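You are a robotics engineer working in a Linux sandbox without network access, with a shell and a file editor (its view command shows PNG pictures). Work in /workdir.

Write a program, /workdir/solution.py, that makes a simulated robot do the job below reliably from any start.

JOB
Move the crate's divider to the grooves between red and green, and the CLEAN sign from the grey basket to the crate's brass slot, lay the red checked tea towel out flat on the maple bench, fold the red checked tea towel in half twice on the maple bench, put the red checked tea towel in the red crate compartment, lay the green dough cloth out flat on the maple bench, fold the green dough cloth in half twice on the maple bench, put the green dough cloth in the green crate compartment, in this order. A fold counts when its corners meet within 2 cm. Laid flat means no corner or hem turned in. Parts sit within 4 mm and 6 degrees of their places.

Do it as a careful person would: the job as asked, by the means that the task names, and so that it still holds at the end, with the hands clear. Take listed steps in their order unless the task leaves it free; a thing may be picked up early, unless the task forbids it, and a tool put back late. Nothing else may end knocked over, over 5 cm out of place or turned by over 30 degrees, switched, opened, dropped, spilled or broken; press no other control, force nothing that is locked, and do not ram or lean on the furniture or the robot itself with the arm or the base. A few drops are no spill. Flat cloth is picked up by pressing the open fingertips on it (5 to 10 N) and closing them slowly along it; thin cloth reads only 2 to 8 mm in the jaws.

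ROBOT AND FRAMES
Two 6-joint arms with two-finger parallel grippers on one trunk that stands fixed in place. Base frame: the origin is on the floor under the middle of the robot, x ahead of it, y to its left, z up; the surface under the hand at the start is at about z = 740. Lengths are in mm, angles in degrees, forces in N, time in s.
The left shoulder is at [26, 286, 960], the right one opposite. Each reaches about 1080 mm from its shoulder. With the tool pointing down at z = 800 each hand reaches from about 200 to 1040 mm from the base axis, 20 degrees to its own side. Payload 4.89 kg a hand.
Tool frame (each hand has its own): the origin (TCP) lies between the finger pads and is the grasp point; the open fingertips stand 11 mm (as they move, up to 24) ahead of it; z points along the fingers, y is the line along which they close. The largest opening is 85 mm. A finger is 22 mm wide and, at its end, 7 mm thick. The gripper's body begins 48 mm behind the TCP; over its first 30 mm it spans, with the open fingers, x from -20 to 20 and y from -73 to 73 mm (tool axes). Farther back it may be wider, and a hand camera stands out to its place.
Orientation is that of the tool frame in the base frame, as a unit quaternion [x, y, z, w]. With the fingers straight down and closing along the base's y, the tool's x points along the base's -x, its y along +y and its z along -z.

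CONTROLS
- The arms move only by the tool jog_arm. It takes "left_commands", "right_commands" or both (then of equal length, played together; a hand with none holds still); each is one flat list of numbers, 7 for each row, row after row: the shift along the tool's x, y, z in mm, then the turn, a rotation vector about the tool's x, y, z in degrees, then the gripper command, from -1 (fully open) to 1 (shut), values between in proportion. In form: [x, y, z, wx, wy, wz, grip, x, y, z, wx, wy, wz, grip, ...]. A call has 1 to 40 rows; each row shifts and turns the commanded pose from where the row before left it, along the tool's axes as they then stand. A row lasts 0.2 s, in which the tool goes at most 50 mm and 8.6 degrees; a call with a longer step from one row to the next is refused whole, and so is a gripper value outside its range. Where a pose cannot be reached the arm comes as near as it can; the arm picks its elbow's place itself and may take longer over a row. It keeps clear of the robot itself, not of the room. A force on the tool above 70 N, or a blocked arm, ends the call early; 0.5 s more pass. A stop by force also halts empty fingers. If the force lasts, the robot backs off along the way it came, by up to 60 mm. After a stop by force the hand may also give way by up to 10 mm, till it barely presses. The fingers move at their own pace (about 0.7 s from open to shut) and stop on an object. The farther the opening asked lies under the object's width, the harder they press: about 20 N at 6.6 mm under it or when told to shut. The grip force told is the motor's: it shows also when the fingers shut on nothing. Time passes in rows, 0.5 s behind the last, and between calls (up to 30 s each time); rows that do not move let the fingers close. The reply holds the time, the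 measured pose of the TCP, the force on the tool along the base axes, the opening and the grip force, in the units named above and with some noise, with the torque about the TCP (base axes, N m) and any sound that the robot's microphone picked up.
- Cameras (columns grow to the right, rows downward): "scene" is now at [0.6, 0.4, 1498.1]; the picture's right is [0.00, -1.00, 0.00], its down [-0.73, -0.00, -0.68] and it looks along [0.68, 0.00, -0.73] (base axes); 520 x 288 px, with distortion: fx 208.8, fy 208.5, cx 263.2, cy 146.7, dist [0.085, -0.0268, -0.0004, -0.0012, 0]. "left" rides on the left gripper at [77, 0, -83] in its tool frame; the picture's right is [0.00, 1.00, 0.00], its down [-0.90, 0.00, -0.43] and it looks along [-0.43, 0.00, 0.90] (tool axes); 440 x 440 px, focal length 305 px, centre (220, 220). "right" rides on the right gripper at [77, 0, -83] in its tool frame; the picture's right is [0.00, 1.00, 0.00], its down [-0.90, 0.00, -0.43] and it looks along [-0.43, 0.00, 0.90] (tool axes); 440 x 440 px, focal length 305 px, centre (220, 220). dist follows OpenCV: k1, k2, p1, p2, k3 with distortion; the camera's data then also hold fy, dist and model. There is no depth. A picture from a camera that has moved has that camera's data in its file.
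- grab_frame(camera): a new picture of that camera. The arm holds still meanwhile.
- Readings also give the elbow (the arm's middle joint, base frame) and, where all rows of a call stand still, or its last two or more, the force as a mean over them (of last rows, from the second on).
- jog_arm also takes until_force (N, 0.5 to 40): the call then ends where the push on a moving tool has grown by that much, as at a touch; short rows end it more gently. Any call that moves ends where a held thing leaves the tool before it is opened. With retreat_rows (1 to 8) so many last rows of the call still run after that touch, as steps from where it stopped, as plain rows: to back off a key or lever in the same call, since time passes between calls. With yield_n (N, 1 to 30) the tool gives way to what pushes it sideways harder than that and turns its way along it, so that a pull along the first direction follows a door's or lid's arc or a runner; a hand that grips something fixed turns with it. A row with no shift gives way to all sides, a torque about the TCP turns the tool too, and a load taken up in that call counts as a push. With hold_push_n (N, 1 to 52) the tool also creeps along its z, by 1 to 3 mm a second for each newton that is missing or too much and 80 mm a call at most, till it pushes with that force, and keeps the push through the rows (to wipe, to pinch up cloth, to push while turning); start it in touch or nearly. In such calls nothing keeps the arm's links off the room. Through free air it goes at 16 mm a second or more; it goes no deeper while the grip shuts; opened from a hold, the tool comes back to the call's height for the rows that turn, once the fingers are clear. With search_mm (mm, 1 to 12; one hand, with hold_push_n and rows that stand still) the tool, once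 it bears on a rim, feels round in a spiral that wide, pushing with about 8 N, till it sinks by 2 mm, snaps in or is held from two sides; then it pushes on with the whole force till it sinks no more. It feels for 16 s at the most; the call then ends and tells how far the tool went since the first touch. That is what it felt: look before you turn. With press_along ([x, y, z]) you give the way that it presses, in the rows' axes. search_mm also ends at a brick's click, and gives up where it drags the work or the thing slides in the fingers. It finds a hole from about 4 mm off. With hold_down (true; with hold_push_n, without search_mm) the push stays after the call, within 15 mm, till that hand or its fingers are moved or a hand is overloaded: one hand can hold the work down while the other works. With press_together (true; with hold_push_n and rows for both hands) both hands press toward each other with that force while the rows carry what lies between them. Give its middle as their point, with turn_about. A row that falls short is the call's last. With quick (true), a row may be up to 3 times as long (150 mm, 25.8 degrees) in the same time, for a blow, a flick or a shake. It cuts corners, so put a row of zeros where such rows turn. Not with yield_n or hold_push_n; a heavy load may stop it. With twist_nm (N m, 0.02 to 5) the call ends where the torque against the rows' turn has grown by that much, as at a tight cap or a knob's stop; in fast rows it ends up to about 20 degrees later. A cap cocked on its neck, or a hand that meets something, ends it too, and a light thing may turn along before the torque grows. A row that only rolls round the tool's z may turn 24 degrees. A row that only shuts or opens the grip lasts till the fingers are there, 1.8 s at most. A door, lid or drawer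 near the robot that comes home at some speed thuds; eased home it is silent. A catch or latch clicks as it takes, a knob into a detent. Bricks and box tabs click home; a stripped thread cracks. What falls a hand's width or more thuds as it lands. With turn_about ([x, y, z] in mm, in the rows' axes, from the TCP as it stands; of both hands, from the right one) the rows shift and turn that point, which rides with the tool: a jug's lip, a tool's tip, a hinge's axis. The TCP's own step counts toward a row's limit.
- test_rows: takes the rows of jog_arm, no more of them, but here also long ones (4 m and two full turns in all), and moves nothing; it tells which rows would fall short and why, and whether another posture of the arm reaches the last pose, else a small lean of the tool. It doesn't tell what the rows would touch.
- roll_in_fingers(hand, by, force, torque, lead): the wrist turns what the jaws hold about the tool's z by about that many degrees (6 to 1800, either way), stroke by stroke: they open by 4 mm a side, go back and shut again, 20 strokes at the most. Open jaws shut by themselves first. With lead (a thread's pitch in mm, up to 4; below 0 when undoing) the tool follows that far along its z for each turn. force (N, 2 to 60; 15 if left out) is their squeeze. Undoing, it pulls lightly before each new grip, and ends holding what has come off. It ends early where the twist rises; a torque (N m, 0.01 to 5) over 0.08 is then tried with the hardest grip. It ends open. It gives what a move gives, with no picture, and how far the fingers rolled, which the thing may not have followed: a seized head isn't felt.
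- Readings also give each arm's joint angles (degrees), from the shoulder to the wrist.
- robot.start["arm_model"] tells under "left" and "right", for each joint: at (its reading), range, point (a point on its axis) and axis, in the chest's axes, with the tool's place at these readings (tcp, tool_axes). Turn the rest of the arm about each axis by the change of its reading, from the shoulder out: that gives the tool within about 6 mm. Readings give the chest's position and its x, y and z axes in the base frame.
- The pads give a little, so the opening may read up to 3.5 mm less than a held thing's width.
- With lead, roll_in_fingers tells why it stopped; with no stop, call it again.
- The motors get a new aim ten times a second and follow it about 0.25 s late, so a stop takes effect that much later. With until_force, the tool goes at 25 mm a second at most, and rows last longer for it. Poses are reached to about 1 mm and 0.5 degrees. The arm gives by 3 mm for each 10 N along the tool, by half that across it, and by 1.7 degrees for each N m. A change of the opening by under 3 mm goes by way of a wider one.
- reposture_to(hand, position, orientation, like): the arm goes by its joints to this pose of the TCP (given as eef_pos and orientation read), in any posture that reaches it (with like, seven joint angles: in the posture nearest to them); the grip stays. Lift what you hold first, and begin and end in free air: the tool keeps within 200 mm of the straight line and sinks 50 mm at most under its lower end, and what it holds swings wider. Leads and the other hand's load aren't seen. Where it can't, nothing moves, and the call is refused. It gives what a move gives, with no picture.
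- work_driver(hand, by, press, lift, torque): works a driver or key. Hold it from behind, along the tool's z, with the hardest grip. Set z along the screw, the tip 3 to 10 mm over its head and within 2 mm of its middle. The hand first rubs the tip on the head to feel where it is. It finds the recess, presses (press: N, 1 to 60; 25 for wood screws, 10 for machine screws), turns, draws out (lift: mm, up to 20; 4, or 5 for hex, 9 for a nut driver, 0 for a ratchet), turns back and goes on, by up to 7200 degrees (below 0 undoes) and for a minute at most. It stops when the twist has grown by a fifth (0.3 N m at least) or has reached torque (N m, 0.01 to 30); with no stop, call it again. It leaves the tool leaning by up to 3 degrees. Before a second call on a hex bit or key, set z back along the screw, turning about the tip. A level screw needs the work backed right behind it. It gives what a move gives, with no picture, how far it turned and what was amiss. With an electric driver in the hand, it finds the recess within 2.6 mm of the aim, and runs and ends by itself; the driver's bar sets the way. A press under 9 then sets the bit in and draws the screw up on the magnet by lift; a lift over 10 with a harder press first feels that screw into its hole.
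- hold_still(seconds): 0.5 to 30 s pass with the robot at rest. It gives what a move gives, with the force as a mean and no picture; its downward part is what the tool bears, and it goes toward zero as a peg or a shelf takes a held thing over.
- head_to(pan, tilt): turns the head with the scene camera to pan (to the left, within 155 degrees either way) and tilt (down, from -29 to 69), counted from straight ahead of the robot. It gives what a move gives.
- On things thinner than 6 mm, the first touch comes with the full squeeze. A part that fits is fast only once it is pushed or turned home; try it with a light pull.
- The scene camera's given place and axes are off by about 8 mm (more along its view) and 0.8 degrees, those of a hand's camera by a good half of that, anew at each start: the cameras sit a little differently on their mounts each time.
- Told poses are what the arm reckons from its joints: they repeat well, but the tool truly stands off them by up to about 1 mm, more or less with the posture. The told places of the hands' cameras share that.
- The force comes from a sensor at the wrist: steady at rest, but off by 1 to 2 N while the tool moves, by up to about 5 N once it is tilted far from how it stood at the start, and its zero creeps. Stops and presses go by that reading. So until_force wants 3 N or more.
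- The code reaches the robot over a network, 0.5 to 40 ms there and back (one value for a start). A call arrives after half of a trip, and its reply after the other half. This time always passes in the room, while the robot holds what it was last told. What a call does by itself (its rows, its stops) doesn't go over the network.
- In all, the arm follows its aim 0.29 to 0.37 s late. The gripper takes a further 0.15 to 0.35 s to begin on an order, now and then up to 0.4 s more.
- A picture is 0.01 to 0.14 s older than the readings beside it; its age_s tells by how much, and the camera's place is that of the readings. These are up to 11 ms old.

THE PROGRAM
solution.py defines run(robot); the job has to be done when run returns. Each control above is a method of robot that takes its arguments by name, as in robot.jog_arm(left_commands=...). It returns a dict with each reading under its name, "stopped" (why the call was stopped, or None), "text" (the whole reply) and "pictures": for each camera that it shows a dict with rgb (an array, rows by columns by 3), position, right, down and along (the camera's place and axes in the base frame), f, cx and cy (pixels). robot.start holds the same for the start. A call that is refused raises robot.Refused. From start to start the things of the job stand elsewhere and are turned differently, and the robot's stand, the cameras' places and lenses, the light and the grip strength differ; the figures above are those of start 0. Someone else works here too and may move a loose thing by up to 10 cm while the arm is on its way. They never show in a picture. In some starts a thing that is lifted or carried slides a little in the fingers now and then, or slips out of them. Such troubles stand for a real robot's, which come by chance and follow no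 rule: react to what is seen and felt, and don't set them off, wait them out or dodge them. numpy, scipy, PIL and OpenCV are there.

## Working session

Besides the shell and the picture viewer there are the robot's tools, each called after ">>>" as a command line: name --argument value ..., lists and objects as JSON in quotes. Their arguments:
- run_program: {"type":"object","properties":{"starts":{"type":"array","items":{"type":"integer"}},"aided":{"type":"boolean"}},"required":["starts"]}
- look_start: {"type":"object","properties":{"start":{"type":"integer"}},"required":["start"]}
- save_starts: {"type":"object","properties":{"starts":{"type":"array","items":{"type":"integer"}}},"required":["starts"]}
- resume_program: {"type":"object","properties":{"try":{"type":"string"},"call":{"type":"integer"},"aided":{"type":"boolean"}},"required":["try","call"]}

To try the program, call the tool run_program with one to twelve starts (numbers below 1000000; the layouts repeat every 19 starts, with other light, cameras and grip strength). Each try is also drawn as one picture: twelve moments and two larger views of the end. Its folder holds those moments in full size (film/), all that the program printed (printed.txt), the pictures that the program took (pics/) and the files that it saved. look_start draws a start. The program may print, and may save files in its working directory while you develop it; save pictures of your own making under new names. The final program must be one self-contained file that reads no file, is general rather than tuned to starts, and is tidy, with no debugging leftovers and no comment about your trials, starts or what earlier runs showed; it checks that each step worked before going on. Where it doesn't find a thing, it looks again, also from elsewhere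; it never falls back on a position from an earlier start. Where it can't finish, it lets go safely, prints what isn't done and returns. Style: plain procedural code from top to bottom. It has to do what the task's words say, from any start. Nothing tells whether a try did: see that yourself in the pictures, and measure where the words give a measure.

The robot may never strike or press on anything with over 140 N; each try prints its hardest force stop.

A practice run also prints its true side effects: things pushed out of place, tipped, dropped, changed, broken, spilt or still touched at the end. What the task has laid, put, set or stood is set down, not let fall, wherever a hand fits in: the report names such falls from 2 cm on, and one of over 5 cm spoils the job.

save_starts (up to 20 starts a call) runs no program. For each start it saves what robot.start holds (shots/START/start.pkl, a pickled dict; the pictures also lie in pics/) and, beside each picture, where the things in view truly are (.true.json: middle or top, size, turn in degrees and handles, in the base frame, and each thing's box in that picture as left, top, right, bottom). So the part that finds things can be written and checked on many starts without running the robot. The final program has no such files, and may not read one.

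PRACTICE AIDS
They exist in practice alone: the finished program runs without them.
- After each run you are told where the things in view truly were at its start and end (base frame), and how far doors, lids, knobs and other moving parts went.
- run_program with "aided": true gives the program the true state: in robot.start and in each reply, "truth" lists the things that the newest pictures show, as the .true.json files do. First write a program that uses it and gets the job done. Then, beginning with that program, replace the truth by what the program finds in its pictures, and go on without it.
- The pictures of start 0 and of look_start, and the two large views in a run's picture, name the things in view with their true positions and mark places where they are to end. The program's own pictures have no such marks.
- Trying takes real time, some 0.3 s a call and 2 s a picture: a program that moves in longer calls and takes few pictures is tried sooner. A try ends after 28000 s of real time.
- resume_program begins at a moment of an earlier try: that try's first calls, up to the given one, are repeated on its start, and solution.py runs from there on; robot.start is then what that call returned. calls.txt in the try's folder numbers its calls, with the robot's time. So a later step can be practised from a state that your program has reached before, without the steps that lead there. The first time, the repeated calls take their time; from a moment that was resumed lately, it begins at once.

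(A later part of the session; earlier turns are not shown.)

```bash
cd /workdir && wc -l src/*.py && cat src/a_motion.py src/b_vision.py
```

```text
  239 src/a_motion.py
   76 src/b_vision.py
  237 src/c_find.py
  177 src/d_crate.py
  123 src/e_see.py
  117 src/f_cloth.py
  133 src/g_flat.py
  150 src/h_fold.py
   21 src/i_main.py
 1273 total
"""Refit the linen crate (divider, CLEAN sign), then lay out, fold and stow two cloths."""
import itertools

import cv2
import numpy as np
from scipy import ndimage, optimize
from scipy.spatial.transform import Rotation

HANDS = ("left", "right")
UP = np.array([0.0, 0.0, 1.0])
OPEN = 85.0
BENCH = 740.0
CLEAR = 880.0
TIPS = 24.0
CAMERA = np.array([77.0, 0.0, -83.0])
state = {}


# ---------------------------------------------------------------- geometry

def unit(v):
    return np.asarray(v, float) / max(np.linalg.norm(v), 1e-9)


def way(angle):
    """Level unit vector for a heading in degrees."""
    return np.array([np.cos(np.radians(angle)), np.sin(np.radians(angle))])


def heading(v):
    return float(np.degrees(np.arctan2(v[1], v[0])))


def wrap(angle):
    return (angle + 180.0) % 360.0 - 180.0


def across(v):
    return np.array([-v[1], v[0]])


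def at(xy, z):
    return np.array([xy[0], xy[1], z], float)


def gap(a, b):
    return float(np.linalg.norm(np.subtract(a, b)))


def world(place, points):
    """Base coordinates of level points given in the axes of a place (x, y, heading)."""
    return place[:2] + np.asarray(points, float) @ np.array([way(place[2]), way(place[2] + 90)])


def local(place, points):
    return (np.asarray(points, float) - place[:2]) @ np.array([way(place[2]), way(place[2] + 90)]).T


def turn(vector):
    """Rotation matrix of a rotation vector in degrees."""
    return cv2.Rodrigues(np.radians(np.asarray(vector, float)))[0]


def turn_between(first, second):
    """Rotation vector in degrees, in the axes of the first orientation, that leads to the second."""
    return Rotation.from_matrix(first.T @ second).as_rotvec(degrees=True)


def leaning(lean, toward):
    """Rotation that leans downward fingers toward a heading."""
    return turn(at(way(toward - 90) * lean, 0))


def tool(yaw=0.0, lean=0.0):
    """Orientation of a hand whose camera faces a heading and whose fingers lean the same way."""
    return leaning(lean, yaw) @ turn(UP * yaw) @ np.diag([-1.0, 1.0, -1.0])


# ---------------------------------------------------------------- the arms' reach

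def measure_arm(model, chest):
    """Link lengths of one arm, from the model that the robot tells."""
    point, axis, tcp = np.array(model["point"]), np.array(model["axis"]), np.array(model["tcp"])

    def link(a, b):
        return np.linalg.norm(np.cross(b - a, axis[1]))

    wrist = point[5] + axis[5] * ((tcp - point[5]) @ axis[5])
    return {"base": point[0] + chest, "upper": link(point[1], point[3]), "fore": link(point[3], point[4]),
            "aside": (wrist - point[0]) @ axis[1], "wrist": link(point[4], wrist), "hand": gap(wrist, tcp)}


def posture(hand, position, orientation):
    """The arm's joints in space for a pose, its wrist roll, and how many mm of reach it has to spare."""
    arm = state["arms"][hand]
    fingers = orientation[:, 2]
    wrist = position - arm["hand"] * fingers
    out = wrist - arm["base"]
    radius = np.hypot(out[0], out[1])
    swing = heading(out) - np.degrees(np.arcsin(np.clip(arm["aside"] / radius, -1, 1)))
    ahead, side = at(way(swing), 0), at(way(swing + 90), 0)
    link = unit(ahead * -fingers[2] + UP * (fingers @ ahead))
    knuckle = wrist - arm["wrist"] * link - arm["aside"] * side
    span = knuckle - arm["base"]
    length = np.linalg.norm(span)
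    rise = np.arctan2(span[2], span @ ahead) + np.arccos(
        np.clip((arm["upper"] ** 2 + length ** 2 - arm["fore"] ** 2) / (2 * arm["upper"] * length), -1, 1))
    elbow = arm["base"] + arm["upper"] * (np.cos(rise) * ahead + np.sin(rise) * UP)
    roll = np.degrees(np.arctan2(-orientation[:, 1] @ link, -orientation[:, 0] @ link))
    spare = min(arm["upper"] + arm["fore"] - 8 - length, length - 180, radius - abs(arm["aside"]) - 90,
                (168 - abs(roll)) * 5, (0.9 - abs(fingers @ side)) * 1000)
    return {"spare": spare, "roll": roll,
            "joints": [elbow, knuckle, wrist - arm["wrist"] * link, wrist, position - 70 * fingers]}


def spare(hand, position, orientation):
    return posture(hand, position, orientation)["spare"]


def bearing(hand, xy):
    """Heading from the arm's base to a place."""
    return heading(np.asarray(xy)[:2] - state["arms"][hand]["base"][:2])


def sweep(hand, start, goal, count):
    """Poses from one pose to another, along which the wrist rolls the way that its range allows."""
    rolls = [posture(hand, *end)["roll"] for end in (start, goal)]
    poses = []
    for part in np.linspace(0, 1, count + 1)[1:]:
        position = start[0] + (goal[0] - start[0]) * part
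        fingers = unit(start[1][:, 2] + (goal[1][:, 2] - start[1][:, 2]) * part)
        facing = leaning(np.degrees(np.arccos(min(-fingers[2], 1))), heading(fingers)) @ tool()
        excess = posture(hand, position, facing)["roll"] - (rolls[0] + (rolls[1] - rolls[0]) * part)
        poses.append((position, facing @ turn(UP * excess)))
    return poses


# ---------------------------------------------------------------- moving

def pose(hand):
    reply = state["reply"]
    return np.array(reply[hand + "_eef_pos"], float), Rotation.from_quat(reply[hand + "_orientation"]).as_matrix()


def opening(hand):
    return state["reply"][hand + "_opening"]


def force(hand):
    return np.array(state["reply"][hand + "_wrist_force"], float)


def grip_value(width):
    return float(np.clip(1 - 2 * width / OPEN, -1, 1))


def play(rows, **options):
    """Send rows for one or both hands, in as many calls as they need. Tells why it stopped, or None."""
    for first in range(0, max(map(len, rows.values())), 40):
        commands = {hand + "_commands": [float(x) for row in some[first:first + 40] for x in row]
                    for hand, some in rows.items()}
        state["reply"] = state["robot"].jog_arm(**commands, **options)
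        if state["reply"]["stopped"]:
            return state["reply"]["stopped"]
        if "out of reach" in state["reply"]["text"]:
            return "out of reach"
    return None


def move(paths, speed=240.0, rest=0, **options):
    """Lead hands together through waypoints (position, orientation, opening); None keeps a value."""
    now = {hand: pose(hand) for hand in paths}
    rows = {hand: [] for hand in paths}
    for index in range(max(map(len, paths.values()))):
        legs, count = {}, 0
        for hand, path in paths.items():
            position, orientation, width = path[index] if index < len(path) else (None, None, None)
            here, facing = now[hand]
            position = here if position is None else position
            orientation = facing if orientation is None else orientation
            spin = turn_between(facing, orientation)
            legs[hand] = (position - here, facing, spin)
            now[hand] = (position, orientation)
            if width is not None and width != state["width"][hand]:
                state["width"][hand], count = width, max(count, 1)
            need = max(gap(position, here) / (0.2 * speed), np.linalg.norm(spin) / 8.4)
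            count = max(count, int(np.ceil(need - 1e-3)))
        for hand, (shift, facing, spin) in legs.items():
            for step in range(count):
                axes = facing @ turn(spin * step / count)
                rows[hand].append([*(axes.T @ shift / count), *(spin / count), grip_value(state["width"][hand])])
    for hand in paths:
        rows[hand] += [[0.0] * 6 + [grip_value(state["width"][hand])]] * rest
    return play(rows, **options)


def set_jaws(widths, steps=1, rest=2, **options):
    """Bring the fingers of hands that stand still to new openings, over a number of rows."""
    rows = {}
    for hand, width in widths.items():
        ramp = list(np.linspace(state["width"][hand], width, steps + 1)[1:]) + [width] * rest
        rows[hand] = [[0.0] * 6 + [grip_value(w)] for w in ramp]
        state["width"][hand] = width
    return play(rows, **options)


def slipped(stop):
    return bool(stop) and "left the tool" in stop


def travel(goals, width=None, height=CLEAR, rest=0):
    """Take hands through free air to poses (position, orientation)."""
    for _ in range(3):
        ends, count = {}, 1
        for hand, (position, orientation) in goals.items():
            here, facing = pose(hand)
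            ends[hand] = (at(here, max(here[2], height)), facing), (at(position, max(position[2], height)), orientation)
            turns = [facing] + [facing for _, facing in sweep(hand, *ends[hand], 6)]
            spin = 6 * max(np.linalg.norm(turn_between(a, b)) for a, b in zip(turns, turns[1:]))
            count = max(count, int(np.ceil(max(spin / 8.1, gap(ends[hand][0][0], ends[hand][1][0]) / 47))))
        paths = {hand: [(*ends[hand][0], None)] + [(*step, width) for step in sweep(hand, *ends[hand], count) + [goal]]
                 for hand, goal in goals.items()}
        if not slipped(move(paths, rest=rest)):
            return


def parked(hand):
    return at((430, 400 if hand == "left" else -400), 1130), tool()


def wake(robot):
    """Note what the robot tells of itself at the start."""
    start = robot.start
    state.clear()
    state.update(robot=robot, reply=start, width={hand: OPEN for hand in HANDS}, filled=[],
                 mounts={camera: np.zeros(6) for camera in (*HANDS, "scene")})
    state["arms"] = {hand: measure_arm(start["arm_model"][hand], np.array(start["chest position"]))
                     for hand in HANDS}



# ---------------------------------------------------------------- cameras

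def lens(picture):
    matrix = np.array([[picture["f"], 0, picture["cx"]], [0, picture.get("fy", picture["f"]), picture["cy"]], [0, 0, 1]])
    return matrix, np.array(picture.get("dist", np.zeros(5)), float)


def axes_of(picture):
    return np.array([picture["right"], picture["down"], picture["along"]], float).T


def project(picture, points):
    """Pixels at which points of the base frame show; far outside the picture for those behind it."""
    seen = (np.asarray(points, float) - picture["position"]) @ axes_of(picture)
    matrix, (k1, k2, p1, p2, k3) = lens(picture)
    depth = np.maximum(seen[..., 2], 1e-3)
    x, y = seen[..., 0] / depth, seen[..., 1] / depth
    r = np.minimum(x * x + y * y, 2.6)
    swell = 1 + r * (k1 + r * (k2 + r * k3))
    x, y = x * swell + 2 * p1 * x * y + p2 * (r + 2 * x * x), y * swell + p1 * (r + 2 * y * y) + 2 * p2 * x * y
    pixels = np.stack([x * matrix[0, 0] + matrix[0, 2], y * matrix[1, 1] + matrix[1, 2]], axis=-1) - 0.5
    return np.where(seen[..., 2:] > 1, np.clip(pixels, -1e4, 1e4), -1e4)


def rays(picture, pixels):
    flat = cv2.undistortPoints(np.reshape(np.asarray(pixels, float) + 0.5, (-1, 1, 2)), *lens(picture))[:, 0]
    return np.column_stack([flat, np.ones(len(flat))]) @ axes_of(picture).T


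def on_level(picture, pixels, z):
    """Places (x, y) at height z that show at these pixels."""
    out = rays(picture, pixels)
    return np.array(picture["position"][:2]) + out[:, :2] * (z - picture["position"][2]) / np.minimum(out[:, 2:], -1e-3)


def sample(picture, points, image=None):
    """Values of the picture, or of an image made from it, at a table of points; zero outside."""
    pixels = project(picture, points).astype(np.float32)
    return cv2.remap(picture["rgb"] if image is None else image, pixels[..., 0], pixels[..., 1], cv2.INTER_LINEAR)


def grid(middle, reach, z, step):
    """Square table of level points; its rows run along x and its columns along y."""
    offsets = np.arange(-reach, reach + step / 2, step)
    x, y = np.meshgrid(middle[0] + offsets, middle[1] + offsets, indexing="ij")
    return np.stack([x, y, np.full_like(x, z)], axis=-1)


def remounted(picture, error):
    """The picture with its camera shifted and turned in its own axes."""
    axes = axes_of(picture)
    right, down, along = (axes @ turn(error[3:])).T
    return {**picture, "position": picture["position"] + axes @ error[:3], "right": right, "down": down, "along": along}


def photo(camera):
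    return remounted(state["robot"].grab_frame(camera=camera)["pictures"][camera], state["mounts"][camera])


def viewpoint(hand, target, distance, swing=0.0):
    """Pose from which a hand's camera sees a point clear of the fingers, as steeply as the arm allows."""
    outward = bearing(hand, target)
    yaw = outward + swing
    for tilt in range(0, 61, 5):
        orientation = leaning(tilt, outward) @ tool(yaw, -17)
        position = target - orientation @ (CAMERA + distance * unit([-0.29, 0, 0.96]))
        if spare(hand, position, orientation) > 12:
            break
    return position, orientation


def look(hand, target, distance, swing=0.0):
    travel({hand: viewpoint(hand, target, distance, swing)}, OPEN, rest=2)
    return photo(hand)
```

```bash
cd /workdir && cat src/e_see.py src/f_cloth.py
```

```text
# ---------------------------------------------------------------- seeing the cloths

TOWEL = {"name": "tea towel", "size": (420.0, 298.0), "side": RED, "skew": 10, "short": 3,
         "dye": REDNESS, "depth": 0.16, "border": 14, "unlike_wood": np.array([0.2, -1.2, 1])}
DOUGH_CLOTH = {"name": "dough cloth", "size": (280.0, 280.0), "side": GREEN, "skew": 0, "short": 8,
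               "dye": np.array([-1.5, 2, -0.5]), "depth": 0.07, "border": 0, "unlike_wood": np.array([-1, 0.4, 0.6])}
CELL = 1.5


def grown(mask, mm):
    return ndimage.distance_transform_edt(~mask) * CELL <= mm


def shrunk(mask, mm):
    return ndimage.distance_transform_edt(mask) * CELL > mm


def largest(mask):
    labels, count = ndimage.label(mask)
    return labels == 1 + np.bincount(labels.ravel())[1:].argmax() if count else mask


def dyed_like(rgb, cloth):
    return ndimage.binary_opening(hue(rgb, cloth["dye"]) > cloth["depth"], iterations=2)


def behind(picture, table, name):
    """Which points of a table the crate or the basket hides from the camera."""
    half = {"crate": (212, CRATE_SIDE + 12), "basket": BASKET_HALF + (12, 5)}[name]
    eye = picture["position"]
    parts = np.linspace(0, (BASKET_RIM - BENCH) / (eye[2] - BENCH), 3)
    return np.any([within(local(state[name], (table + (eye - table) * part)[..., :2]), half) for part in parts], axis=0)


def outline_in(picture, cloth, middle):
    """Outline of a cloth that lies on the bench or juts over its near edge, counterclockwise, or None."""
    table = grid(middle, 420, BENCH + 4, CELL)
    rgb = cv2.GaussianBlur(sample(picture, table), (0, 0), 0.8)
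    depth = table[..., 0] - state["bench"][0]
    free = ~behind(picture, table, "crate") & ~behind(picture, table, "basket") & (rgb.max(axis=-1) > 30) & (depth > -70)
    dyed = dyed_like(rgb, cloth) & free
    if dyed.sum() * CELL ** 2 < 1500:
        return None
    core = largest(shrunk(grown(dyed, 24), 24))
    near = grown(core, 28)
    ring = grown(core, 55) & ~near & free & (depth > 5)
    value = hue(rgb, cloth["unlike_wood"])
    ring &= value < np.percentile(value[ring], 92)
    wood = cv2.GaussianBlur(value * ring, (0, 0), 25) / (cv2.GaussianBlur(ring.astype(np.float32), (0, 0), 25) + 1e-6)
    on_bench = value > (wood + np.percentile(value[core], 30)) / 2
    on_floor = rgb[..., 1] > 0.7 * np.percentile(rgb[..., 1][core], 50)
    mask = (on_bench | (depth < -6)) & (on_floor | (depth > 8)) & near & free | dyed
    mask = largest(ndimage.binary_opening(ndimage.binary_fill_holes(mask), iterations=2))
    cells = cv2.findContours(mask.astype(np.uint8), cv2.RETR_EXTERNAL, cv2.CHAIN_APPROX_NONE)[0][0][:, 0]
    return table[cells[:, 1], cells[:, 0], :2]


def see(cloth, distance):
    """Outline of a cloth on the bench, from a view that shows all of it; None if it is not there."""
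    middle = state["cloth"]
    for swing in (0, 0, 25, -25):
        travel({"left": (at((560, state["work"][1] + 360), 1020), tool(-45)),
                "right": viewpoint("right", at(middle + (30, 0), BENCH), distance, swing - bearing("right", middle))},
               OPEN, rest=2)
        picture = photo("right")
        outline = outline_in(picture, cloth, middle)
        middle = state["work"] if outline is None else (outline.min(axis=0) + outline.max(axis=0)) / 2
        if outline is not None:
            pixels = project(picture, np.column_stack([outline, np.full(len(outline), BENCH)]))
            if (within(pixels - (220, 140), (214, 135)) | within(pixels - (220, 300), (110, 100))).all():
                break
        distance = min(distance + 90, 600)
    state["cloth"] = middle
    return outline


def area(outline):
    return cv2.contourArea(outline.astype(np.float32))


def corner_toward(outline, diagonal):
    """The outline's outermost corner toward a heading, as though it were square."""
    tip = outline[(outline @ way(diagonal)).argmax()]
    around = outline[np.linalg.norm(outline - tip, axis=1) < 14]
    return sum(side * (around @ side).max() for side in (way(diagonal - 45), way(diagonal + 45)))


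def corners_of(outline):
    """The outline's four outermost corners: near right, far right, far left, near left."""
    angle = (cv2.minAreaRect(outline.astype(np.float32))[2] + 45) % 90 - 45
    return np.array([corner_toward(outline, angle + diagonal) for diagonal in (-135, -45, 45, 135)])


def corner_near(picture, cloth, guess, diagonal):
    """A corner of the cloth that points toward a heading, from a close view; the guess where it does not show."""
    table = grid(guess, 36, BENCH + 3, 0.5)
    rgb = cv2.GaussianBlur(sample(picture, table), (0, 0), 1.5)
    value, lit = hue(rgb, cloth["unlike_wood"]), rgb.max(axis=-1) > 0.45 * np.median(rgb.max(axis=-1))
    wood, dye = np.percentile(value[lit], (25, 94))
    mask = largest(ndimage.binary_opening((value > (wood + dye) / 2) & lit, iterations=3))
    corner = corner_toward(table[mask][:, :2], diagonal) if dye - wood > 0.04 and mask.any() else guess
    return corner if gap(corner, guess) < 32 else guess


def sides_of(corners):
    """Lengths of the right, far, left and near side."""
    return np.linalg.norm(np.roll(corners, -1, axis=0) - corners, axis=1)


def angle_at(outline, corner, radius=16):
    """The outline's angle near a corner, in degrees."""
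    tip = outline[np.linalg.norm(outline - corner, axis=1).argmin()]
    around = outline[np.linalg.norm(outline - tip, axis=1) < radius]
    return 2 * np.degrees(np.arcsin(np.linalg.norm(around[:, None] - around, axis=2).max() / (2 * radius)))


def lies_flat(outline, cloth):
    """Whether the outline has the cloth's whole area, whole sides and square corners."""
    corners, (length, width) = corners_of(outline), cloth["size"]
    return (area(outline) > (length - 11) * (width - 11) and (sides_of(corners) > np.array([width, length] * 2) - 16).all()
            and all(angle_at(outline, corner) < 125 for corner in corners))


# ---------------------------------------------------------------- handling the cloths
# Grips are {hand: (place of the fingertips, orientation)}.

def tips_ahead(width):
    return np.interp(width, [0, 30, 50, 70, 85], [TIPS, 23.7, 21, 16.3, 10.7])


def reaching(hand, tips, orientation, toward):
    """The orientation, leant toward a heading as far as the arm needs to bring its fingertips to a point."""
    for lean in range(0, 46, 3):
        facing = leaning(lean, toward) @ orientation
        if spare(hand, tips - facing[:, 2] * TIPS, facing) > 0:
            return facing
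    return orientation


def pair(first, second):
    """Grips of both hands on two points, with the jaws closing across the line between them."""
    splay = np.clip((170 - gap(first, second)) / 5.5, 0, 15)
    flips = [(0, 0), (0, 180), (180, 0)] if gap(first, second) > 235 else [(0, 0)]
    options = []
    for points, flip in itertools.product(((first, second), (second, first)), flips):
        yaws = wrap(heading(points[1] - points[0]) + np.array([0, 180]) + flip)
        grips = {hand: (point, tool(yaw, splay)) for hand, point, yaw in zip(HANDS, points, yaws)}
        ease = min(spare(hand, at(point, 800), facing) for hand, (point, facing) in grips.items())
        options.append((min(ease, 0) * 10 + (points[0] - points[1]) @ (-0.3, 1) - np.abs(yaws).sum() / 10 - 9 * any(flip), grips))
    return max(options, key=lambda option: option[0])[1]


def middle_of(grips):
    return np.mean([point for point, _ in grips.values()], axis=0)


def moved(grips, middle, spin=0.0, widen=0.0):
    """The grips about another middle, turned and drawn apart."""
    twist, old = turn(UP * spin), middle_of(grips)
    return {hand: (middle + twist[:2, :2] @ (point - old + unit(point - old) * widen / 2), twist @ facing)
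            for hand, (point, facing) in grips.items()}


def between(first, second, part):
    return {hand: (point + (second[hand][0] - point) * part, facing @ turn(turn_between(facing, second[hand][1]) * part))
            for hand, (point, facing) in first.items()}


def over(grips, lay, ahead, height, lean=0.0, width=None):
    """Waypoint with the fingertips some way ahead of the grips along a heading, at a height over the bench."""
    step = {}
    for hand, (point, facing) in grips.items():
        tips = at(point + way(lay) * ahead, BENCH + height)
        facing = reaching(hand, tips, leaning(lean, lay) @ facing, bearing(hand, tips))
        step[hand] = (tips - facing[:, 2] * TIPS, facing, width)
    return step


def follow(steps, speed, **options):
    """Lead hands through waypoints, also where cloth leaves a hand or an arm falls short. Tells what else stopped them."""
    for _ in range(4):
        stop = move({hand: [step[hand] for step in steps] for hand in steps[0]}, speed, **options)
        if not slipped(stop) and stop != "out of reach":
            return stop
        nearest = np.argmin([sum(gap(pose(hand)[0], step[hand][0]) for hand in step) for step in steps])
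        steps = steps[min(nearest + (stop == "out of reach"), len(steps) - 1):]
    return None


def holds(grips):
    return all(0.8 < opening(hand) < 16 for hand in grips)


def settle_on(grips, width, surface=BENCH):
    """Bring open fingertips down to just over a cloth."""
    travel({hand: (at(point, surface + 8) - facing[:, 2] * tips_ahead(width), facing)
            for hand, (point, facing) in grips.items()}, width)


def press(hands, push):
    """Let the fingertips sink until they all bear on the cloth."""
    for _ in range(6):
        move({hand: [] for hand in hands}, rest=6, hold_push_n=push)
        if all(force(hand)[2] > 0.6 * push for hand in hands):
            return


def gather(hands, width, push, pace, drags=None):
    """Press the fingertips on a cloth, move them along it to an opening by `pace` mm a row, and drag them on."""
    starts, pulls = {hand: state["width"][hand] for hand in hands}, 8 if drags else 0
    press(hands, push)
    for _ in range(5):
        count = max(1, round(abs(max(starts.values()) - width) / pace))
        rows = {hand: [[0.15 * (-1) ** index, 0, 0, 0, 0, 0, grip_value(w)] for index, w in
                       enumerate([*np.linspace(start, width, count + 1)[1:]] + [width] * 3)]
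                + [[*(at(drags[hand], 0) @ pose(hand)[1] / pulls), 0, 0, 0, grip_value(width)] for _ in range(pulls)]
                for hand, start in starts.items()}
        if not play(rows, hold_push_n=push):
            break
        starts = {hand: opening(hand) for hand in hands}
    state["width"].update({hand: width for hand in hands})


def pinch(grips, width, surface=BENCH, push=7):
    """Pinch up a ridge with each hand and lift it a little. Where a hand has none, all let go. Tells whether they hold."""
    settle_on(grips, width, surface)
    gather(grips, 0, push, 6)
    return lifts(grips, surface - BENCH)


def lifts(grips, base=0.0):
    """Lift pinched cloth a little, and set it back unless every hand keeps it. Tells whether they do."""
    if holds(grips):
        move({hand: [step] for hand, step in over(grips, 0, 0, base + 60).items()}, 120, rest=1)
    if holds(grips):
        return True
    follow([over(grips, 0, 0, base + 15), over(grips, 0, 0, base + 15, 0, 40)], 120)
    return False
```

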